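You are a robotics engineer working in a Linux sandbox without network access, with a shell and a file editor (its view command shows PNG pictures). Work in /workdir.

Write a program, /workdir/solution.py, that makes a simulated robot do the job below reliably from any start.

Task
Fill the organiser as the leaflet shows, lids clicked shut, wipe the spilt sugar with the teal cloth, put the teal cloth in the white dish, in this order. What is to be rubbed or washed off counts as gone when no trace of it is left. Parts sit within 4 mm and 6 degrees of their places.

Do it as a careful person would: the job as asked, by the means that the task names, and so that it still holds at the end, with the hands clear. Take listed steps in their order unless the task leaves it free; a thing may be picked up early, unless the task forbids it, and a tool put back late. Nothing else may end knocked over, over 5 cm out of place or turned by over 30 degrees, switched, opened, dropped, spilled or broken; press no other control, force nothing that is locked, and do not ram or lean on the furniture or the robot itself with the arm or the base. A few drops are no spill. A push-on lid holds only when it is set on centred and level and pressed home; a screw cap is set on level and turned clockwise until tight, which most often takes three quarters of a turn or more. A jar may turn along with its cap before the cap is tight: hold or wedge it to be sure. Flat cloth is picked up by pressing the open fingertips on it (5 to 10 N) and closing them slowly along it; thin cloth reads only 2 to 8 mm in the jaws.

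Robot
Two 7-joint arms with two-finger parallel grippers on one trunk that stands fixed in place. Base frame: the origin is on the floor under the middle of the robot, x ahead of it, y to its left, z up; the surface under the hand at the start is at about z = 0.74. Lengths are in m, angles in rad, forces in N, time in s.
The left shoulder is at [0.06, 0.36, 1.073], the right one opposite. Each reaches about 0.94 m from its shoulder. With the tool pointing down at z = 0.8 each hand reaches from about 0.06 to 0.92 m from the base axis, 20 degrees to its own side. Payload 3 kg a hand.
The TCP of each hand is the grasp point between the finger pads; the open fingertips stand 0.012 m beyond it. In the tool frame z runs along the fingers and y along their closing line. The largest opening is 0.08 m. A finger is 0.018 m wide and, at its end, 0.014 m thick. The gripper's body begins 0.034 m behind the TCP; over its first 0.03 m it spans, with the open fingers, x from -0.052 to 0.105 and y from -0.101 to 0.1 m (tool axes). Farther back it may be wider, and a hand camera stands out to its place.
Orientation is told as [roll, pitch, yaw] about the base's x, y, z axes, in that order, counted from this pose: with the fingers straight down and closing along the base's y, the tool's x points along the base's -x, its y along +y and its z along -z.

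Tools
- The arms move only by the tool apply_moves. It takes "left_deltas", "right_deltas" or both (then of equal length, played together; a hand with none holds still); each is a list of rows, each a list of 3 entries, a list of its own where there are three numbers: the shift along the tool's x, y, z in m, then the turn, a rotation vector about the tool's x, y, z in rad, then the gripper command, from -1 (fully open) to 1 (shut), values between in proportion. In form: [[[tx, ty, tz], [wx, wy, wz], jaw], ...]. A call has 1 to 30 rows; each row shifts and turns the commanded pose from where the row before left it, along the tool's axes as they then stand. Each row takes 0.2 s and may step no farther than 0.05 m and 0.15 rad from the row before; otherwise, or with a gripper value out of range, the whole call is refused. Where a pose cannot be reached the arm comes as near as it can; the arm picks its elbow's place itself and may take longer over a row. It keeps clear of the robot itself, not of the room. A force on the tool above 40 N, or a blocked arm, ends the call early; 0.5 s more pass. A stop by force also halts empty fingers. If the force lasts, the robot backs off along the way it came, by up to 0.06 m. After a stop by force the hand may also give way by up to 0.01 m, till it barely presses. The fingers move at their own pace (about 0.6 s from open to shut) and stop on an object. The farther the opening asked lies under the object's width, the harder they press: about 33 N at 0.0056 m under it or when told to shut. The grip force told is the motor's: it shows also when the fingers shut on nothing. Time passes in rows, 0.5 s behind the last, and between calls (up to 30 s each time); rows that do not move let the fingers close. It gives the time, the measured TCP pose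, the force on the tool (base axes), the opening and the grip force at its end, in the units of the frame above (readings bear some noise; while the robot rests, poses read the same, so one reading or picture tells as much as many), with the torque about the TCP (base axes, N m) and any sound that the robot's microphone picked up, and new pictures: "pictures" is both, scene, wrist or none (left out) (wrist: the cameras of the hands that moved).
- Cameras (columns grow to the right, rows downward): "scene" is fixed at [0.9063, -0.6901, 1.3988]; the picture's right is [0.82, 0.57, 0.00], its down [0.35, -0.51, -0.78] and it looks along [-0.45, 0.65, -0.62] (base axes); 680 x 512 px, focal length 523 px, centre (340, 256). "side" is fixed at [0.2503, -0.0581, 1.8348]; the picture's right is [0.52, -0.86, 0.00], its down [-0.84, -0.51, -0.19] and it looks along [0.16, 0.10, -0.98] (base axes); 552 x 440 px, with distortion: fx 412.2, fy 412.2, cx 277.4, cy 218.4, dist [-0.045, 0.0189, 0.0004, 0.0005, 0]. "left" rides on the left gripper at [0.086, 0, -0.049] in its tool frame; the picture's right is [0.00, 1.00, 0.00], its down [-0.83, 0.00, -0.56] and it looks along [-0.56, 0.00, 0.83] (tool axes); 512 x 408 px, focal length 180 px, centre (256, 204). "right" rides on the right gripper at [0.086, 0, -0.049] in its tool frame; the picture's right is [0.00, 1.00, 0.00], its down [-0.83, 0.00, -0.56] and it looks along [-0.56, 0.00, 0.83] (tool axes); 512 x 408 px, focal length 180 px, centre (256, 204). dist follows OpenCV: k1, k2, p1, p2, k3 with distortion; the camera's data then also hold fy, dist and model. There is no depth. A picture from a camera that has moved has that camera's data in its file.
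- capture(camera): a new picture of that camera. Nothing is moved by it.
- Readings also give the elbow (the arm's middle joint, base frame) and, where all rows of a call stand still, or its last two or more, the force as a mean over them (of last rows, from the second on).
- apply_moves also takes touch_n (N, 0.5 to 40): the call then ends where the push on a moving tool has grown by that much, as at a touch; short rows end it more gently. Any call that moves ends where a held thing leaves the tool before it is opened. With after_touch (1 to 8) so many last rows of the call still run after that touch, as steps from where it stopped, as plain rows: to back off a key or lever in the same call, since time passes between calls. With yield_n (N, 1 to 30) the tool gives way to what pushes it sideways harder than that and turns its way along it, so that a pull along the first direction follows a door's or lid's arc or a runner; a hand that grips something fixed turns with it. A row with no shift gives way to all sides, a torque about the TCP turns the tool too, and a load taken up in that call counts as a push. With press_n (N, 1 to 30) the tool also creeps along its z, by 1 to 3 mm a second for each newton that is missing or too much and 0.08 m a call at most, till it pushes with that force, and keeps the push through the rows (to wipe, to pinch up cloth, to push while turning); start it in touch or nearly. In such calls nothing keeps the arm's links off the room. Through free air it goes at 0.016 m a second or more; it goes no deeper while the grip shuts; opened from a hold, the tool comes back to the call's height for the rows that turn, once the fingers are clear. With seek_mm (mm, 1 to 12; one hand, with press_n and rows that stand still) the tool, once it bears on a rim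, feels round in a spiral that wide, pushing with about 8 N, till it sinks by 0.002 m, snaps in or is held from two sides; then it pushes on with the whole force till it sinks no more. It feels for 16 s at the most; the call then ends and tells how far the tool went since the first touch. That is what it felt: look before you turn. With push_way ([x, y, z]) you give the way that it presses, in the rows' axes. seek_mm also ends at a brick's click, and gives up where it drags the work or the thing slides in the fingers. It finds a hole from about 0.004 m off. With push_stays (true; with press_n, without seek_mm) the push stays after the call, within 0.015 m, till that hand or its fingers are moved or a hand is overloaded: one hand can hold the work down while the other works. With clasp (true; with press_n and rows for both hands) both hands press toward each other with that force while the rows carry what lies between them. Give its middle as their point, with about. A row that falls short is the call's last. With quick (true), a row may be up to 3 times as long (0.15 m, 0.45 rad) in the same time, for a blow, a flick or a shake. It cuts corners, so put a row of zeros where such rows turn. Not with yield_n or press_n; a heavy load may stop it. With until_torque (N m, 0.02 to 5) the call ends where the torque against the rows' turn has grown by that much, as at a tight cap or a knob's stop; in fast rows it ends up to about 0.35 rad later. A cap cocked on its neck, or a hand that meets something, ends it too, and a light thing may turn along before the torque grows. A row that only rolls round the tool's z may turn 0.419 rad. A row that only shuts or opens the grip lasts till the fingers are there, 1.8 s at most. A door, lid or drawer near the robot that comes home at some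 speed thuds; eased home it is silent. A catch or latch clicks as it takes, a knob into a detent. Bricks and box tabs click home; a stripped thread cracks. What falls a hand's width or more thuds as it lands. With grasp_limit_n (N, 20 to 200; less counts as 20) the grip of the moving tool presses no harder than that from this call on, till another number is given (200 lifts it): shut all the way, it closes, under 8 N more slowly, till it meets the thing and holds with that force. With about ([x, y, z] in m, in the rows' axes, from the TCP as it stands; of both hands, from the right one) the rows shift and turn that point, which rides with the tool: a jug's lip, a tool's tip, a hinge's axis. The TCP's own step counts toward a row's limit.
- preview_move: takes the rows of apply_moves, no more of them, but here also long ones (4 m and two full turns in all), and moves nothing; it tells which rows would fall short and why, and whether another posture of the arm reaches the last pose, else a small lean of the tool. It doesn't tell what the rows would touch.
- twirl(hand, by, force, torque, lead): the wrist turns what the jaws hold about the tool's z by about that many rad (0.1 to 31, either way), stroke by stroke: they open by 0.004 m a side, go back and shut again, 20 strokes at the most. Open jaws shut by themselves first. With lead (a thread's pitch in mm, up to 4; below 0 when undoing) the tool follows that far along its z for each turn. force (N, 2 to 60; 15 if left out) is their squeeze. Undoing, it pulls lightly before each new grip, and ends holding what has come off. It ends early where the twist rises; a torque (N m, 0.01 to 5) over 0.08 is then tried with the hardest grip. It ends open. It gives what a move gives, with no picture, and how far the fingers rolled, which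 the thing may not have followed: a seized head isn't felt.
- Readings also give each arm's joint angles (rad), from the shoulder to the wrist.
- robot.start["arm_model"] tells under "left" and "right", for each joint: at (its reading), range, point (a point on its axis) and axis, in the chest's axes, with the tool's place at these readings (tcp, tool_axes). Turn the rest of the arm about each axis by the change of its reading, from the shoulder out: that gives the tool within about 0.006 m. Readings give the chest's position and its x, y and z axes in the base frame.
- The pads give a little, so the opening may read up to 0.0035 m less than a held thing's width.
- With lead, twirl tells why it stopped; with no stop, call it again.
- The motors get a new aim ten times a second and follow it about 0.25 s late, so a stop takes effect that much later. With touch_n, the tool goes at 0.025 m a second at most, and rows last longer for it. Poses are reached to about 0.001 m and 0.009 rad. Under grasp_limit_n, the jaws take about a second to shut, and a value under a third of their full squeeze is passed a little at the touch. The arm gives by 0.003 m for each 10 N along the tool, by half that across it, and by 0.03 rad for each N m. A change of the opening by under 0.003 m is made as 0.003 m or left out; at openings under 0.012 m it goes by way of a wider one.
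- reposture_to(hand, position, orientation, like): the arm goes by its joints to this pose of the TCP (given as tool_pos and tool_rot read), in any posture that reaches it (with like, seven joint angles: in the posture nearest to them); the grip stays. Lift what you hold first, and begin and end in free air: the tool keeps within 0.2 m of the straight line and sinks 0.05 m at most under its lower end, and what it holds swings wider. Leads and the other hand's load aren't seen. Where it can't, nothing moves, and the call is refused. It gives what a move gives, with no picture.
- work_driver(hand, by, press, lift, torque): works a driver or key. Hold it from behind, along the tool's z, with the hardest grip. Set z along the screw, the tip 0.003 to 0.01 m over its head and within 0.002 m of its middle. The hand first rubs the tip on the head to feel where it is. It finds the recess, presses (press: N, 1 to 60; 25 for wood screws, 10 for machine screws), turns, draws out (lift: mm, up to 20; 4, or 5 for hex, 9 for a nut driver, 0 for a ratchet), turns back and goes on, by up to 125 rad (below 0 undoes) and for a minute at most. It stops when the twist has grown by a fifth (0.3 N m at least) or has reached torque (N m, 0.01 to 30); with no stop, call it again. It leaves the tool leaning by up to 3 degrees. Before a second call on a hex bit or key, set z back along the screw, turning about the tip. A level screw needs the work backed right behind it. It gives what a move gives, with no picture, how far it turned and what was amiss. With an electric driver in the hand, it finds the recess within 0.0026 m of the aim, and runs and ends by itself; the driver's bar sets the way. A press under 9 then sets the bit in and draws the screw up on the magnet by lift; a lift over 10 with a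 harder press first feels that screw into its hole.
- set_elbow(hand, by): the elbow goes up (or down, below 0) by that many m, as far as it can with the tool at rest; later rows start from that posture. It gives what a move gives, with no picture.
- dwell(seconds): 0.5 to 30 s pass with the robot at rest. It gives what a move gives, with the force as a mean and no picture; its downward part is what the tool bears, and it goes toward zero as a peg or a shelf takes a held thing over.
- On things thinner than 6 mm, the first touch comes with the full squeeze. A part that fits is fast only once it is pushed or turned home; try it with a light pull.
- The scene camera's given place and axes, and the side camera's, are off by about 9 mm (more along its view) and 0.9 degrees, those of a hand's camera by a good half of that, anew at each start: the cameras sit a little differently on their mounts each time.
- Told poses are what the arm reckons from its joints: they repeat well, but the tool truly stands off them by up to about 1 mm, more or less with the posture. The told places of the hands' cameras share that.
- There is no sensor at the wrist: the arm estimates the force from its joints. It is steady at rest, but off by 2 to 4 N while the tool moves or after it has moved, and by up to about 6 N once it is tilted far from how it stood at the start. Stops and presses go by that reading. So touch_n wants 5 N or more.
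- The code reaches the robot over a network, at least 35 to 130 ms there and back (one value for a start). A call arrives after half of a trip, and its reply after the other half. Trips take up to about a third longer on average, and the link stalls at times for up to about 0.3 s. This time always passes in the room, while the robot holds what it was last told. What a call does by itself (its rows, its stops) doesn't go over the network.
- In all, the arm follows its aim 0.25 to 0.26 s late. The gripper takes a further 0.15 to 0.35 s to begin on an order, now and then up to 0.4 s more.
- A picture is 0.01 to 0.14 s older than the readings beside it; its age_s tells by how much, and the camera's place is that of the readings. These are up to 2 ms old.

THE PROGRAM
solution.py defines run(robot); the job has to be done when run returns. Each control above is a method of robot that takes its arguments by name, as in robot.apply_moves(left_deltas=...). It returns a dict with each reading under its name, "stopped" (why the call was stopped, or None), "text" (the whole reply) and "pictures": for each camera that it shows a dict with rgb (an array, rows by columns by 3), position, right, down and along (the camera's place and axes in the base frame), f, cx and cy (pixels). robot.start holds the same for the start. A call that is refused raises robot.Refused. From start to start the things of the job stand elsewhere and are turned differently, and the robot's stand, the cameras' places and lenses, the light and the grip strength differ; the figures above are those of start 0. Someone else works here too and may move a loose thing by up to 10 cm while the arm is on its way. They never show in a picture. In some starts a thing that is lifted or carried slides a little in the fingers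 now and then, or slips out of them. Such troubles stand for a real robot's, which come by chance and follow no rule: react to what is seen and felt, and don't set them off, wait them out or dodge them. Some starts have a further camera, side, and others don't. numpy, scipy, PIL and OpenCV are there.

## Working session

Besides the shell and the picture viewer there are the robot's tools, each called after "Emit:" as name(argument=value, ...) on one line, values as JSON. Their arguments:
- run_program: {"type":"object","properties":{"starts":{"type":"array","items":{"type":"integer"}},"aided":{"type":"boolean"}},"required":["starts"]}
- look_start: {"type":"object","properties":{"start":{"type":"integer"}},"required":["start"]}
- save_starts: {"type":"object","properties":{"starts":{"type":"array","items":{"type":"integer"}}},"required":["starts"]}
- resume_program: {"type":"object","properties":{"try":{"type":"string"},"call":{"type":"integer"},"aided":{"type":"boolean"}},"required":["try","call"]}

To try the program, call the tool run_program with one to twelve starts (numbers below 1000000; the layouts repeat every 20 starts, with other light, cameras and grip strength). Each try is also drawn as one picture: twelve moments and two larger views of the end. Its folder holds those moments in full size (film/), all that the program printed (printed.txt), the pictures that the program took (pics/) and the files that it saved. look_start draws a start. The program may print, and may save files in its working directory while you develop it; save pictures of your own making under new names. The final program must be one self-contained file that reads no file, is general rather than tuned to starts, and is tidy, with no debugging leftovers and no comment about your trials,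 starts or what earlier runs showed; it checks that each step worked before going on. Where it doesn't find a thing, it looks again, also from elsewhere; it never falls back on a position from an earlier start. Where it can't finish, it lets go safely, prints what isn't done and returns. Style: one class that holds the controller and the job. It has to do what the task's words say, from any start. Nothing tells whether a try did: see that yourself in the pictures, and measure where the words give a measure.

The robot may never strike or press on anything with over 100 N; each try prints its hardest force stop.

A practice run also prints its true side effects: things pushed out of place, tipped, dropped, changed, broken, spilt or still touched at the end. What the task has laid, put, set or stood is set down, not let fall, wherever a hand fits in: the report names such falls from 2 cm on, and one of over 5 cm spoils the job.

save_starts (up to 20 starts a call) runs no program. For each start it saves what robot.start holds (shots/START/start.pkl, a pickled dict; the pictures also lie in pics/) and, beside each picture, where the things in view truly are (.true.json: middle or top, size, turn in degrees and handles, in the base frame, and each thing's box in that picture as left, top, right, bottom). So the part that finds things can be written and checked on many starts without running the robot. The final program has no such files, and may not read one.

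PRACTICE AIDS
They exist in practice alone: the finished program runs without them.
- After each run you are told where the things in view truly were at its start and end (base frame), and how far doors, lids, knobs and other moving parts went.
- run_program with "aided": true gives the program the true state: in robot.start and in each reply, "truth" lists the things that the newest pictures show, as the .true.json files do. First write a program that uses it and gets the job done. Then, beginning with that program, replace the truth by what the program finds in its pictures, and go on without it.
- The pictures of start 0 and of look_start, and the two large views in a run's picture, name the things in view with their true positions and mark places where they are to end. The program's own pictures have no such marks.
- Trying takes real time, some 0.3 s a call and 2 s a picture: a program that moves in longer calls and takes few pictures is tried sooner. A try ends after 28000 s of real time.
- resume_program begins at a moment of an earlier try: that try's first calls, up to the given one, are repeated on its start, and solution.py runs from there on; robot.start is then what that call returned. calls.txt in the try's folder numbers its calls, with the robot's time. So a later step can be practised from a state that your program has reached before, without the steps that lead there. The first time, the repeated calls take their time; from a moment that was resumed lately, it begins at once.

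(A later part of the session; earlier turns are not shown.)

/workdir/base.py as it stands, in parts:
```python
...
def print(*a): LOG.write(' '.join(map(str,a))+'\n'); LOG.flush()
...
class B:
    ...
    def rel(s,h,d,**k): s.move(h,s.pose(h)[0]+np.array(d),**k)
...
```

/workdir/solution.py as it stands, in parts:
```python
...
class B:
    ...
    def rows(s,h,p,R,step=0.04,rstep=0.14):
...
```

View /workdir/tmp/a.png

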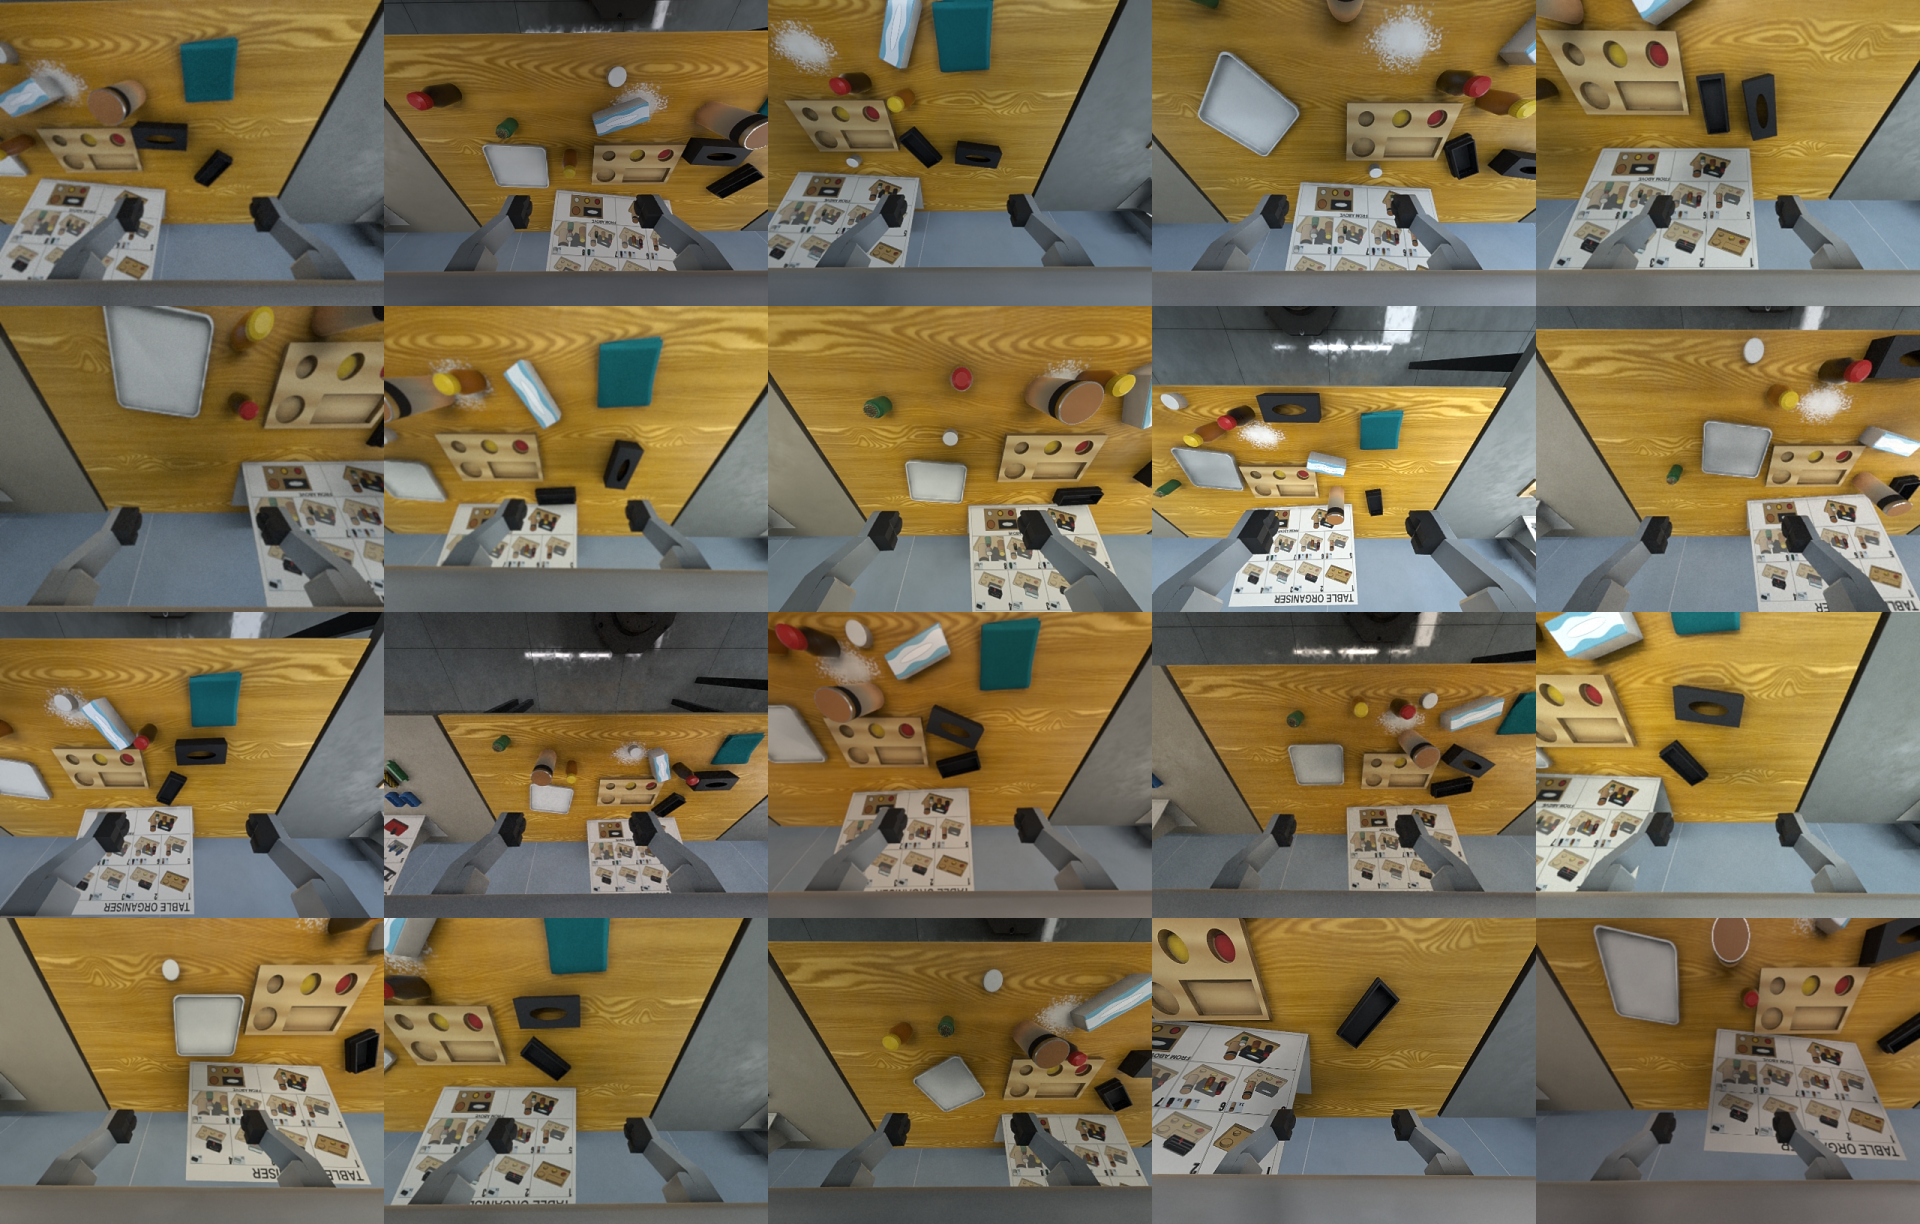

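```bash
cd /workdir
mkdir -p src; cat > src/a_geometry.py <<'EOF'
"""Fill the table organiser, wipe up the spilt sugar and put the cloth in the dish.

Everything is found with the two hand cameras, which are first calibrated on the
organiser's tray. Lengths are in metres and angles in radians. A pose is a 4 x 4
matrix; a thing's own frame has its origin in the middle of its underside.
"""

import itertools
from types import SimpleNamespace

import cv2
import numpy as np
from scipy.spatial import ConvexHull, cKDTree
from scipy.spatial.transform import Rotation

# ---------------------------------------------------------------------------- poses

FINGERS_DOWN = np.diag([-1.0, 1.0, -1.0, 1.0])


def pose_of(position=(0, 0, 0), roll=0.0, pitch=0.0, yaw=0.0):
    """Pose from a position and turns about the base's x, y and z axes."""
    pose = np.eye(4)
    pose[:3, :3] = Rotation.from_euler("xyz", [roll, pitch, yaw]).as_matrix()
    pose[:3, 3] = position
    return pose


def tool_pose(position, yaw=0.0, tilt=0.0, roll=0.0):
    """Pose of a hand that points down, leaning by tilt about its closing line."""
    return pose_of(position, roll, tilt, yaw) @ FINGERS_DOWN


def small_motion(step):
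    """Pose from a shift and a rotation vector."""
    pose = np.eye(4)
    pose[:3, :3] = Rotation.from_rotvec(step[3:]).as_matrix()
    pose[:3, 3] = step[:3]
    return pose


def shifted(pose, shift):
    moved = pose.copy()
    moved[:3, 3] += shift
    return moved


def raised(pose, height):
    return shifted(pose, (0, 0, height))


def inverse(pose):
    return np.linalg.inv(pose)


def transform(pose, points):
    return points @ pose[:3, :3].T + pose[:3, 3]


def heading(pose):
    return np.arctan2(pose[1, 0], pose[0, 0])


def wrapped(angle, period=2 * np.pi):
    return (angle + period / 2) % period - period / 2


def unit(vectors):
    return vectors / (np.linalg.norm(vectors, axis=-1, keepdims=True) + 1e-12)


# --------------------------------------------------------------------------- shapes

def circle(radius, z, centre=(0, 0), count=36):
    angles = np.arange(count) * 2 * np.pi / count
    return np.column_stack([centre[0] + radius * np.cos(angles),
                            centre[1] + radius * np.sin(angles), np.full(count, z)])


def rectangle(length, width, z, centre=(0, 0)):
    corners = np.array([(1, 1), (-1, 1), (-1, -1), (1, -1)]) * (length / 2, width / 2)
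    return np.column_stack([corners + centre, np.full(4, z)])


def along_loop(corners, spacing):
    """Evenly spaced points on a closed polygon, and the polygon's direction at each."""
    sides = np.roll(corners, -1, axis=0) - corners
    lengths = np.linalg.norm(sides, axis=1)
    ends = np.cumsum(lengths)
    count = max(4, round(ends[-1] / spacing))
    marks = (np.arange(count) + 0.5) * ends[-1] / count
    side = np.searchsorted(ends, marks)
    share = 1 - (ends[side] - marks) / lengths[side]
    return corners[side] + share[:, None] * sides[side], unit(sides[side])


def solid(*loops, colour=None, spacing=0.004):
    """Convex solid round some corner loops, with points spread over its surface."""
    corners = np.vstack(loops)
    hull = ConvexHull(corners)
    points, normals = [], []
    for (a, b, c), plane in zip(corners[hull.simplices], hull.equations):
        steps = int(np.ceil(max(np.linalg.norm([b - a, c - a, c - b], axis=1)) / spacing * 2))
        u, v = np.triu_indices(steps + 1)
        points.append(a + np.outer(u / steps, b - a) + np.outer(1 - v / steps, c - a))
        normals.append(np.tile(plane[:3], (len(u), 1)))
    points, normals = np.vstack(points), np.vstack(normals)
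    kept = np.unique(np.round(points / spacing).astype(int), axis=0, return_index=True)[1]
    return SimpleNamespace(corners=corners, planes=np.unique(hull.equations.round(7), axis=0),
                           points=points[kept], normals=normals[kept], colour=colour)


def block(length, width, bottom, top, colour=None, centre=(0, 0)):
    return solid(rectangle(length, width, bottom, centre),
                 rectangle(length, width, top, centre), colour=colour)


def lathed(*profile, colour=None):
    return solid(*(circle(radius, z) for radius, z in profile), colour=colour)


def shape(*solids, rims=(), turn=0.0):
    """A thing made of solids; it looks the same after a turn by `turn` (0: any turn)."""
    points = np.vstack([piece.points for piece in solids])
    return SimpleNamespace(solids=solids, rims=rims, turn=turn, points=points,
                           height=points[:, 2].max())


def cruet(body, cap):
    return shape(lathed((0.020, 0), (0.020, 0.052), (0.012, 0.068), colour=body),
                 lathed((0.014, 0.070), (0.014, 0.083), (0.009, 0.086), colour=cap))


TRAY_TOP = 0.018
POCKET_FLOOR = 0.006
SHAPES = {
    "tray": shape(block(0.148, 0.240, 0, TRAY_TOP, "birch"), turn=2 * np.pi, rims=(
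        rectangle(0.061, 0.133, TRAY_TOP, (0.034, 0.043)),
        circle(0.029, TRAY_TOP, (0.034, -0.078)),
        circle(0.021, TRAY_TOP, (-0.040, 0.078)),
        circle(0.021, TRAY_TOP, (-0.040, 0.0)),
        circle(0.018, TRAY_TOP, (-0.040, -0.078)))),
    "leaflet": shape(solid(rectangle(0.193, 0.42, 0.004), rectangle(0.002, 0.42, 0.265, (0.055, 0)),
                           colour="white", spacing=0.006), turn=2 * np.pi),
    "dish": shape(solid(*(circle(0.016, z, corner[:2], 16) for z in (0, 0.016)
                          for corner in rectangle(0.138, 0.128, 0)), colour="white"), turn=np.pi),
    "cloth": shape(block(0.11, 0.11, 0, 0.012, "teal"), turn=np.pi / 2),
    "holder": shape(block(0.131, 0.059, 0, 0.016, "black"),
                    block(0.123, 0.051, 0.016, 0.030, "black"), turn=np.pi),
    "pack": shape(block(0.113, 0.041, 0, 0.046, "tissue"), turn=np.pi),
    "cover": shape(block(0.131, 0.059, 0, 0.044, "black"), turn=np.pi),
    "flask": shape(lathed((0.028, 0), (0.028, 0.095), colour="peach"),
                   lathed((0.028, 0.095), (0.028, 0.113), colour="black"),
                   lathed((0.028, 0.113), (0.028, 0.120), colour="brown")),
    "soy": cruet("dark", "red"),
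    "vinegar": cruet("amber", "yellow"),
    "pot": shape(lathed((0.017, 0), (0.017, 0.044), colour="green"),
                 lathed((0.014, 0.044), (0.014, 0.054), colour="green"),
                 lathed((0.011, 0.054), (0.011, 0.061))),
    "cap": shape(lathed((0.0173, 0), (0.0173, 0.022), (0.0153, 0.024), colour="white")),
}


def part(seat, width, tip, sink, squeeze=40, lid=False):
    """How a part is handled.

    seat: its place in the tray's frame; width: its width between the pads; tip: the
    fingertips' height over its underside; sink: how far it goes into or over its
    partner; squeeze: the grip force; lid: whether it has to click.
    """
    return SimpleNamespace(seat=pose_of(seat, yaw=np.pi / 2), width=width, tip=tip, sink=sink,
                           squeeze=squeeze, lid=lid)


PARTS = {  # in the leaflet's order
    "holder": part((0.034, 0.043, POCKET_FLOOR), 0.051, 0.0175, 0.012),
    "pack": part((0.034, 0.043, POCKET_FLOOR + 0.003), 0.041, 0.031, 0.027, squeeze=20),
    "cover": part((0.034, 0.043, POCKET_FLOOR + 0.016), 0.059, 0.023, 0.033, lid=True),
    "flask": part((0.034, -0.078, POCKET_FLOOR), 0.056, 0.093, 0.012),
    "soy": part((-0.040, 0.078, POCKET_FLOOR), 0.028, 0.068, 0.012),
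    "vinegar": part((-0.040, 0.0, POCKET_FLOOR), 0.028, 0.068, 0.012),
    "pot": part((-0.040, -0.078, POCKET_FLOOR), 0.034, 0.029, 0.012),
    "cap": part((-0.040, -0.078, POCKET_FLOOR + 0.044), 0.0346, 0.004, 0.017, lid=True),
}

# ------------------------------------------------------------------------ the robot

HANDS = {"left": 1, "right": -1}
SHOULDERS = {hand: np.array([0.06, 0.36 * side, 1.073]) for hand, side in HANDS.items()}
FULL_OPENING = 0.08
FINGERTIP = 0.012
CAMERA_TILT = 0.597
CAMERA_MOUNT = pose_of((0.086, 0, -0.0492), pitch=-CAMERA_TILT) @ pose_of(yaw=np.pi / 2)
PALM = solid(rectangle(0.044, 0.202, -0.034), rectangle(0.060, 0.204, -0.105), spacing=0.007)
HAND_POINTS = np.vstack([piece.points for piece in (
    PALM,
    block(0.024, 0.032, -0.080, -0.044, centre=(-0.040, 0)),
    solid(rectangle(0.002, 0.03, -0.046, (0.094, 0)), rectangle(0.036, 0.03, -0.063, (0.091, 0)),
          rectangle(0.07, 0.014, -0.085, (0.062, 0))),
    solid(rectangle(0.09, 0.18, -0.105), rectangle(0.09, 0.18, -0.150), spacing=0.015))])
FINGER = (block(0.018, 0.014, -0.005, FINGERTIP, centre=(0, 0.007)),
          solid(rectangle(0.018, 0.006, -0.005, (0, 0.011)),
                rectangle(0.021, 0.014, -0.022, (0, 0.020)),
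                rectangle(0.021, 0.014, -0.036, (0, 0.020))))
FINGER_POINTS = np.vstack([piece.points for piece in FINGER])


def finger_poses(opening):
    """The two fingers' poses in the tool's frame."""
    return pose_of((0, opening / 2, 0)), pose_of((0, -opening / 2, 0), yaw=np.pi)


def wrist_centre(hand, pose):
    """About where the arm's wrist is when its tool stands at the pose."""
    along = pose[:3, 2]
    top = pose[:3, 3] - 0.207 * along
    inward = SHOULDERS[hand] - top
    return top + 0.088 * unit(inward - (inward @ along) * along)


def wrist_turn(hand, pose):
    """The tool's yaw, and how far it lies from the middle of the last joint's range."""
    offset = pose[:3, 3] - SHOULDERS[hand]
    middle = np.arctan2(offset[1], offset[0]) - HANDS[hand] * np.pi / 4
    turn = wrapped(heading(pose @ FINGERS_DOWN) - middle)
    return middle + turn, turn


def strain(hand, pose):
    """Cost of the arm's posture at a pose: 0 when easy, infinite when out of reach."""
    reach = np.linalg.norm(wrist_centre(hand, pose) - SHOULDERS[hand])
    turn = abs(wrist_turn(hand, pose)[1])
    if reach > 0.712 or reach < 0.19 or turn > 2.75:
        return np.inf
    return (max(0, reach - 0.67) * 30 + max(0, 0.28 - reach) * 20 + max(0, turn - 2.2) * 2
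            + 0.05 * turn)


def waypoints(hand, start, end, pace, turn_pace=0.14):
    """Poses from start to end on a straight line, turning the way the wrist can."""
    def coordinates(pose):
        roll, tilt, _ = Rotation.from_matrix((pose @ FINGERS_DOWN)[:3, :3]).as_euler("xyz")
        return np.array([*pose[:3, 3], wrist_turn(hand, pose)[0], tilt, roll])

    first, change = coordinates(start), coordinates(end) - coordinates(start)
    if abs(wrapped(change[3])) < 0.3:
        change[3] = wrapped(change[3])
    count = int(np.ceil(max(np.linalg.norm(change[:3]) / pace,
                            np.linalg.norm(change[3:]) / turn_pace, 1e-6)))
    return [tool_pose(step[:3], *step[3:])
            for step in first + np.outer(np.arange(1, count + 1) / count, change)]


def deltas(poses, jaw):
    """The rows of a move that leads through the poses."""
    steps = [inverse(before) @ after for before, after in zip(poses, poses[1:])]
    return [[step[:3, 3].tolist(), Rotation.from_matrix(step[:3, :3]).as_rotvec().tolist(), jaw]
            for step in steps]

EOF
python3 - <<'EOF'
import time; t=time.time()
exec(open('/workdir/src/a_geometry.py').read())
print(time.time()-t,{k:len(v.points) for k,v in SHAPES.items()},len(HAND_POINTS),len(FINGER_POINTS)); print(CAMERA_MOUNT.round(3))
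EOF
```

```text
0.9853777885437012 {'tray': 5150, 'leaflet': 11407, 'dish': 3994, 'cloth': 1906, 'holder': 2324, 'pack': 1474, 'cover': 1910, 'flask': 2613, 'soy': 948, 'vinegar': 948, 'pot': 707, 'cap': 260} 2349 281
[[ 0.    -0.827 -0.562  0.086]
 [ 1.     0.     0.     0.   ]
 [ 0.    -0.562  0.827 -0.049]
 [ 0.     0.     0.     1.   ]]
```

```bash
cd /workdir; cat > exp.py <<'EOF'
import pickle
LOG=open('log.txt','w')
def log(*a): LOG.write(' '.join(map(str,a))+'\n'); LOG.flush()
NAMES={'tissue holder':'holder','tissue pack':'pack','tissue cover':'cover','peach flask':'flask','soy sauce cruet':'soy','vinegar cruet':'vinegar','toothpick pot':'pot','toothpick cap':'cap','teal cloth':'cloth','white dish':'dish','leaflet':'leaflet','spilt sugar':'sugar'}
TILTS=(0,-0.15,0.15,-0.3,0.3,-0.45,0.45,0.6)
class Job:
    def __init__(s,robot):
        s.robot=robot; s.reading=robot.start; s.opening={h:0.08 for h in HANDS}; s.table=0.74; s.poses={}; s.truth={}; s.n=0; s.held=None
        s.note(robot.start)
    def note(s,r):
        for t in r.get('truth') or []:
            if 'centre' not in t: continue
            n=NAMES[t['name']]; old=s.truth.get(n); s.truth[n]=t
            if old and n!=s.held and np.linalg.norm(np.subtract(old['centre'],t['centre']))>0.004: log('  MOVED',n,old['centre'],t['centre'],t.get('tilt'),'t',r.get('clock'))
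            if n=='sugar': s.poses['tray']=pose_of((t['centre'][0]+0.175,t['centre'][1]+0.025,0.74))
            else: s.poses[n]=pose_of((*t['centre'][:2],t.get('foot_top_z',[0.74])[0]),yaw=np.radians(t.get('yaw',0)+(90 if n in('leaflet',) else 0)))
    def tool(s,h):
        roll,tilt,yaw=s.reading[h+'_tool_rot']; return tool_pose(s.reading[h+'_tool_pos'],yaw,tilt,roll)
    def send(s,h,rows,**k):
        for i in range(0,len(rows),30):
            r=s.reading=s.robot.apply_moves(**{h+'_deltas':rows[i:i+30]},**k); s.note(r)
            ex=[x[:230] for x in r['text'].split('\n') if not x.startswith(('left_','right_','clock','chest','left joints','right joints','stops so far')) and 'changed by as much' not in x]
            log('  ',h[0],r['clock'],r[h+'_tool_pos'],r[h+'_tool_rot'],'F',r[h+'_wrist_force'],'w',r[h+'_grip_width'],r[h+'_grip_force'],'touch' if r['stopped'] else '',ex or '', (s.held,np.round(s.truth[s.held]['centre']-s.tool(h)[:3,3],4),s.truth[s.held]['tilt']) if s.held else '')
            if r['stopped']: return False
        return True
    def jaw(s,h): return 1-2*s.opening[h]/0.08
    def move(s,h,*poses,pace=0.04,hold=0,**k):
        path=[s.tool(h)]
        for p in poses: path+=waypoints(h,path[-1],p,pace)
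        return s.send(h,deltas(path+[path[-1]]*hold,s.jaw(h)),**k)
    def grip(s,h,w,**k):
        s.opening[h]=w; s.send(h,[[[0,0,0],[0,0,0],s.jaw(h)]],**k)
    def snap(s,h,tag):
        r=s.robot.capture(camera=h); s.note(r)
        d=dict(r['pictures'][h]); d['state']={k:v for k,v in s.reading.items() if k not in('pictures','arm_model','truth')}; d['truth']=dict(s.truth); d['cam']=h; d['tag']=tag; d['held']=s.held
        pickle.dump(d,open(f'snap{s.n:03d}.pkl','wb')); log('snap',s.n,h,tag); s.n+=1
    def obstacles(s,*out):
        return cKDTree(np.vstack([transform(p,SHAPES[n].points) for n,p in s.poses.items() if n not in out]))
    def clearance(s,tree,h,pose,opening,load=None,limit=0.03):
        body=transform(pose,HAND_POINTS)
        pts=[body]+[transform(pose@f,FINGER_POINTS) for f in finger_poses(opening)]
        if load is not None: pts.append(transform(pose,load))
        gap=tree.query(np.vstack(pts),distance_upper_bound=limit)[0].min()
        w=wrist_centre(h,pose); arm=w+np.outer([0,0.15,0.3,0.45],SHOULDERS[h]-w)
        return min(gap,limit,body[:,2].min()-s.table,tree.query(arm)[0].min()-0.085)
    def route(s,h,start,end,opening,name=None,load=None,floor=0):
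        tree=s.obstacles(name)
        for rise,pull in sorted(itertools.product(np.arange(0,0.35,0.02),(0,0.08,0.16)),key=lambda x:x[0]+0.3*x[1]):
            z=max(start[2,3],end[2,3],floor)+rise
            a=raised(start,z-start[2,3]); b=raised(end,z-end[2,3])
            c=[a,shifted(a,(-pull,0,0)),shifted(b,(-pull,0,0)),b] if pull else [a,b]
            path=[a]+[p for u,v in zip(c,c[1:]) for p in waypoints(h,u,v,0.02)]
            if all(s.clearance(tree,h,p,opening,load,0.02)>=0.02 for p in path): return c+[end]
    def reaches(s,h,poses):
        path=[s.tool(h)]
        for p in poses: path+=waypoints(h,path[-1],p,0.25,0.9)
        r=s.robot.preview_move(**{h+'_deltas':deltas(path,s.jaw(h))})
        if 'fall short' in r['text']: log('   preview',r['text'][:200])
        return 'fall short' not in r['text']
    def grasps(s,h,name,base,tilt,tree,opening):
        p=PARTS[name]; height=p.tip+FINGERTIP*np.cos(tilt)+0.009*abs(np.sin(tilt)); out=[]
        own=cKDTree(SHAPES[name].points)
        if own.query(transform(tool_pose((0,0,height),0,tilt),HAND_POINTS))[0].min()<0.005: return out
        for spin in np.arange(0,2*np.pi-0.01,SHAPES[name].turn or np.pi/18):
            pose=base@tool_pose((0,0,height),spin,tilt); cost=strain(h,pose)
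            if cost==np.inf: continue
            gap=s.clearance(tree,h,pose,opening,limit=0.02)
            if gap>0.005: out.append((cost+(0.02-gap)**2*1e4,pose,gap))
        return sorted(out,key=lambda x:x[0])
    def plan(s,name,goal):
        p=PARTS[name]; tree=s.obstacles(name); tree2=s.obstacles(name,*{'holder':['tray'],'pack':['holder','tray'],'cover':['holder','pack'],'cap':['pot']}.get(name,[])); plans=[]
        for h in HANDS:
            for tilt in TILTS:
                B=s.grasps(h,name,goal,tilt,tree2,p.width+0.012)
                A=s.grasps(h,name,s.poses[name],tilt,tree,min(0.08,p.width+0.024)) if B else []
                for a in A:
                    for b in B:
                        plans.append((a[0]+b[0]+1.5*abs(tilt)+0.1*abs(wrist_turn(h,a[1])[0]-wrist_turn(h,b[1])[0]),h,tilt,a,b))
        plans.sort(key=lambda x:x[0]); bad=set(); log('plans',name,len(plans))
        for c,h,tilt,a,b in plans:
            if id(a) in bad or id(b) in bad: continue
            if len(bad)>15: break
            if not s.reaches(h,[raised(a[1],0.12),a[1]]): bad.add(id(a)); continue
            if not s.reaches(h,[raised(a[1],0.12),a[1],raised(a[1],0.1),raised(b[1],0.1),b[1]]): bad.add(id(b)); continue
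            log('PLAN',name,h,'cost %.2f tilt %.2f yaw %.2f -> %.2f gaps %.4f %.4f'%(c,tilt,wrist_turn(h,a[1])[0],wrist_turn(h,b[1])[0],a[2],b[2]))
            return h,a[1],b[1]
    def travel(s,h,end,**k):
        s.move(h,*s.route(h,s.tool(h),end,s.opening[h],floor=0.9),**k)
    def park(s,h):
        s.travel(h,tool_pose((0.36,HANDS[h]*0.52,1.08),0))
    def view(s,cam,yaw,tilt):
        t=tool_pose((0,0,0),yaw,tilt); return shifted(t,cam-(t@CAMERA_MOUNT)[:3,3])
    def fill(s,name,last):
        p=PARTS[name]; goal=s.poses['tray']@p.seat
        for attempt in range(3):
            plan=s.plan(name,goal)
            if not plan: log('NOPLAN',name); return last
            h,a,b=plan
            if last and last!=h: s.park(last)
            last=h; was=s.poses[name].copy()
            s.opening[h]=min(0.08,p.width+0.024)
            s.travel(h,raised(a,0.12)); s.snap(h,name+' high')
            if np.abs(was-s.poses[name]).max()>0.004: continue
            s.move(h,raised(a,SHAPES[name].height-p.tip+0.012)); s.snap(h,name+' low')
            if np.abs(was-s.poses[name]).max()>0.004: continue
            s.move(h,a,pace=0.01,hold=1)
            if np.abs(was-s.poses[name]).max()>0.004: s.move(h,raised(a,0.12)); continue
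            break
        s.grip(h,0,grasp_limit_n=p.squeeze); s.held=name
        hold=inverse(s.tool(h))@s.poses[name]; load=transform(hold,SHAPES[name].points)
        c=inverse(a)@was; d=(hold-c)[:3,3]; d[1]=0; b=shifted(b,-b[:3,:3]@d)
        s.move(h,raised(a,0.03),pace=0.015); s.snap(h,name+' lifted')
        ok=s.move(h,*s.route(h,s.tool(h),raised(b,p.sink+0.025),p.width,name,load),pace=0.03)
        if ok: s.move(h,raised(b,p.sink+0.005),pace=0.01,hold=1)
        s.snap(h,name+' hover')
        if s.reading[h+'_grip_width']<p.width-0.008 or not ok:
            log('LOST',name,s.truth[name]); s.reading=s.robot.dwell(seconds=3); s.note(s.reading); log(s.truth[name]); s.held=None
            s.move(h,raised(s.tool(h),0.12)); s.snap(h,name+' lost'); raise StopIteration
        s.move(h,raised(b,-0.004),pace=0.002,touch_n=8)
        err=s.tool(h)[2,3]-b[2,3]; log('depth',name,round(err,4))
        if err>0.005:
            s.send(h,[[[0,0,0],[0,0,0],1]]*3,press_n=10,seek_mm=4,push_way=list(b[2,:3]*-1)); err=s.tool(h)[2,3]-b[2,3]; log('depth seek',name,round(err,4))
        if p.lid and err<0.005:
            for f in (10,15,20,25,30): s.send(h,[[[0,0,0],[0,0,0],1]]*3,press_n=f,push_way=list(b[2,:3]*-1))
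        s.grip(h,p.width+0.012); s.move(h,raised(s.tool(h),0.12)); s.held=None; s.snap(h,name+' placed')
        log('RESULT',name,np.round((s.poses[name]-goal)[:3,3],4))
        return h
def run(robot):
    s=Job(robot)
    for h,side in HANDS.items(): s.move(h,raised(s.tool(h),1.1-s.tool(h)[2,3]),tool_pose((0.36,side*0.52,1.08),0))
    for h,side in HANDS.items():
        for cam,tilt in (((0.42,0.30,1.15),0.55),((0.60,0.28,1.15),0.45),((0.47,0,1.15),0.45)):
            s.move(h,s.view(np.array(cam)*(1,side,1),0,tilt),hold=1); s.snap(h,'survey')
        c=s.poses['tray'][:3,3]
        for turn,tilt,dist in ((-1.5,0.1,0.30),(-0.7,0.5,0.26),(0,0.0,0.26),(0.7,0.5,0.30),(1.5,0.1,0.28)):
            o=c-SHOULDERS[h]; yaw=np.arctan2(o[1],o[0])+turn
            t=tool_pose((0,0,0),yaw,tilt)@CAMERA_MOUNT
            for back in (0,0.04,0.08,0.12,0.16):
                v=s.view(c-t[:3,2]*dist-unit(o*(1,1,0))*back,yaw,tilt)
                if strain(h,v)<1 and s.clearance(s.obstacles(),h,v,0.08)>=0.03:
                    s.travel(h,v,hold=1); s.snap(h,'calib'); break
        s.park(h)
    last=None
    try:
        for name in PARTS: last=s.fill(name,last)
    except StopIteration: return
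    s.travel(last,s.view(s.poses['tray'][:3,3]+(-0.15,0,0.3),0,0.45)); s.snap(last,'end')
EOF
cat src/a_geometry.py exp.py > solution.py
```

```text
(no output)
```

Emit:
run_program(starts=[1,2,10], aided=true)

```text
start 1: the program ran to its end; ended at 80 s after 51 calls; force stops 0; side effects: none; picture: runs/010_start1/film.png
truly, at the start (base frame, m): tissue holder middle [0.741, 0.265, 0.755], turned -33.0 degrees; tissue pack middle [0.517, -0.146, 0.763], turned 110.0 degrees; peach flask middle [0.517, 0.07, 0.8], turned 98.0 degrees; soy sauce cruet middle [0.468, -0.514, 0.783], turned 83.0 degrees; vinegar cruet middle [0.635, -0.26, 0.783], turned 96.0 degrees; toothpick pot middle [0.541, -0.404, 0.77], turned -152.0 degrees; tissue cover middle [0.616, 0.125, 0.762], turned -94.0 degrees; toothpick cap middle [0.439, -0.162, 0.752], turned 25.0 degrees; teal cloth middle [0.478, 0.241, 0.745], its own corners [[0.424, 0.293, 0.741], [0.421, 0.287, 0.744], [0.421, 0.286, 0.746], [0.429, 0.291, 0.749]], 28% lying open; spilt sugar middle [0.495, -0.1, 0.74], turned 90.0 degrees; white dish top [0.678, -0.415, 0.743], turned 87.0 degrees; white dish middle [0.678, -0.415, 0.748], turned -93.0 degrees
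truly, at the end (base frame, m): tissue holder middle [0.734, 0.224, 0.755], turned -41.0 degrees; tissue pack middle [0.517, -0.146, 0.763], turned 110.0 degrees; peach flask middle [0.517, 0.07, 0.8], turned 98.0 degrees; soy sauce cruet middle [0.468, -0.514, 0.783], turned 83.0 degrees; vinegar cruet middle [0.635, -0.26, 0.783], turned 96.0 degrees; toothpick pot middle [0.541, -0.404, 0.77], turned -152.0 degrees; tissue cover middle [0.616, 0.125, 0.762], turned -94.0 degrees; toothpick cap middle [0.439, -0.162, 0.752], turned 25.0 degrees; teal cloth middle [0.478, 0.241, 0.745], its own corners [[0.424, 0.293, 0.741], [0.421, 0.287, 0.744], [0.421, 0.286, 0.746], [0.429, 0.291, 0.749]], 28% lying open; spilt sugar middle [0.495, -0.1, 0.74], turned 90.0 degrees; white dish top [0.678, -0.415, 0.743], turned 87.0 degrees; leaflet middle [0.909, -0.119, 0.873], turned -98.0 degrees

start 2: the program ran to its end; ended at 208 s after 179 calls; force stops 0; side effects: none; picture: runs/010_start2/film.png
truly, at the start (base frame, m): tissue holder middle [0.64, 0.115, 0.755], turned 34.0 degrees; tissue pack middle [0.371, 0.12, 0.763], turned 153.0 degrees; peach flask middle [0.344, -0.2, 0.8], turned -155.0 degrees; soy sauce cruet middle [0.457, 0.003, 0.783], turned 124.0 degrees; vinegar cruet middle [0.491, 0.1, 0.783], turned -107.0 degrees; toothpick pot middle [0.341, -0.409, 0.77], turned -1.0 degrees; tissue cover middle [0.656, 0.284, 0.762], turned 81.0 degrees; toothpick cap middle [0.685, -0.112, 0.752], turned -82.0 degrees; teal cloth middle [0.378, 0.241, 0.745], its own corners [[0.324, 0.293, 0.741], [0.321, 0.287, 0.744], [0.321, 0.286, 0.746], [0.329, 0.291, 0.749]], 28% lying open; spilt sugar middle [0.395, -0.1, 0.74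], turned 90.0 degrees; white dish top [0.522, -0.409, 0.743], turned 136.0 degrees; white dish middle [0.522, -0.409, 0.748], turned -44.0 degrees; leaflet middle [0.851, -0.134, 0.873], turned -94.0 degrees
truly, at the end (base frame, m): tissue holder middle [0.605, -0.031, 0.761], turned 90.0 degrees; tissue pack middle [0.605, -0.03, 0.773], turned 90.0 degrees; peach flask middle [0.344, -0.2, 0.8], turned -155.0 degrees; soy sauce cruet middle [0.53, 0.004, 0.789], turned 120.0 degrees; vinegar cruet middle [0.531, -0.075, 0.789], turned -111.0 degrees; toothpick pot middle [0.531, -0.153, 0.777], turned 0.0 degrees; tissue cover middle [0.656, 0.284, 0.762], turned 81.0 degrees; toothpick cap middle [0.531, -0.153, 0.802], turned -50.0 degrees; teal cloth middle [0.378, 0.241, 0.745], its own corners [[0.324, 0.293, 0.741], [0.321, 0.287, 0.744], [0.321, 0.286, 0.746], [0.329, 0.291, 0.749]], 28% lying open; spilt sugar middle [0.395, -0.1, 0.74], turned 90.0 degrees; white dish top [0.522, -0.409, 0.743], turned 136.0 degrees; leaflet middle [0.851, -0.134, 0.873], turned -94.0 degrees; white dish middle [0.522, -0.409, 0.748], turned -44.0 degrees

start 10: the program crashed; ended at 7 s after 2 calls; force stops 0; side effects: none; picture: runs/010_start10/film.png
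truly, at the start (base frame, m): tissue holder middle [0.592, 0.346, 0.755], turned 142.0 degrees; tissue pack middle [0.332, 0.044, 0.763], turned -24.0 degrees; peach flask middle [0.416, -0.165, 0.8], turned 97.0 degrees; soy sauce cruet middle [0.501, -0.12, 0.783], turned 150.0 degrees; vinegar cruet middle [0.262, -0.046, 0.783], turned 57.0 degrees; toothpick pot middle [0.297, -0.13, 0.77], turned 87.0 degrees; tissue cover middle [0.396, 0.184, 0.762], turned -76.0 degrees; toothpick cap middle [0.317, -0.324, 0.752], turned -111.0 degrees; teal cloth middle [0.328, 0.341, 0.745], its own corners [[0.274, 0.393, 0.741], [0.271, 0.387, 0.744], [0.271, 0.386, 0.746], [0.279, 0.391, 0.749]], 28% lying open; spilt sugar middle [0.345, 0.0, 0.74], turned 90.0 degrees; white dish top [0.473, -0.367, 0.743], turned -10.0 degrees; leaflet middle [0.701, -0.001, 0.873], turned -96.0 degrees; white dish middle [0.473, -0.367, 0.748], turned 170.0 degrees
truly, at the end (base frame, m): tissue holder middle [0.592, 0.346, 0.755], turned 142.0 degrees; tissue pack middle [0.332, 0.044, 0.763], turned -24.0 degrees; peach flask middle [0.416, -0.165, 0.8], turned 97.0 degrees; soy sauce cruet middle [0.501, -0.12, 0.783], turned 150.0 degrees; vinegar cruet middle [0.262, -0.046, 0.783], turned 57.0 degrees; toothpick pot middle [0.297, -0.13, 0.77], turned 87.0 degrees; tissue cover middle [0.396, 0.184, 0.762], turned -76.0 degrees; toothpick cap middle [0.317, -0.324, 0.752], turned -111.0 degrees; teal cloth middle [0.328, 0.341, 0.745], its own corners [[0.274, 0.393, 0.741], [0.271, 0.387, 0.744], [0.271, 0.386, 0.746], [0.279, 0.391, 0.749]], 28% lying open; spilt sugar middle [0.345, 0.0, 0.74], turned 90.0 degrees; white dish top [0.473, -0.367, 0.743], turned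 -10.0 degrees; white dish middle [0.473, -0.367, 0.748], turned 170.0 degrees; brush comb middle [0.41, -0.815, 0.751], turned -90.0 degrees
Traceback (most recent call last):
  File "solution.py", line 389, in run
    for h,side in HANDS.items(): s.move(h,raised(s.tool(h),1.1-s.tool(h)[2,3]),tool_pose((0.36,side*0.52,1.08),0))
                                 ~~~~~~^^^^^^^^^^^^^^^^^^^^^^^^^^^^^^^^^^^^^^^^^^^^^^^^^^^^^^^^^^^^^^^^^^^^^^^^^^^
  File "solution.py", line 289, in move
    return s.send(h,deltas(path+[path[-1]]*hold,s.jaw(h)),**k)
           ~~~~~~^^^^^^^^^^^^^^^^^^^^^^^^^^^^^^^^^^^^^^^^^^^^^
  File "solution.py", line 280, in send
    r=s.reading=s.robot.apply_moves(**{h+'_deltas':rows[i:i+30]},**k); s.note(r)
                                                                       ~~~~~~^^^
  File "solution.py", line 272, in note
    n=NAMES[t['name']]; old=s.truth.get(n); s.truth[n]=t
      ~~~~~^^^^^^^^^^^
KeyError: 'brush comb'
```

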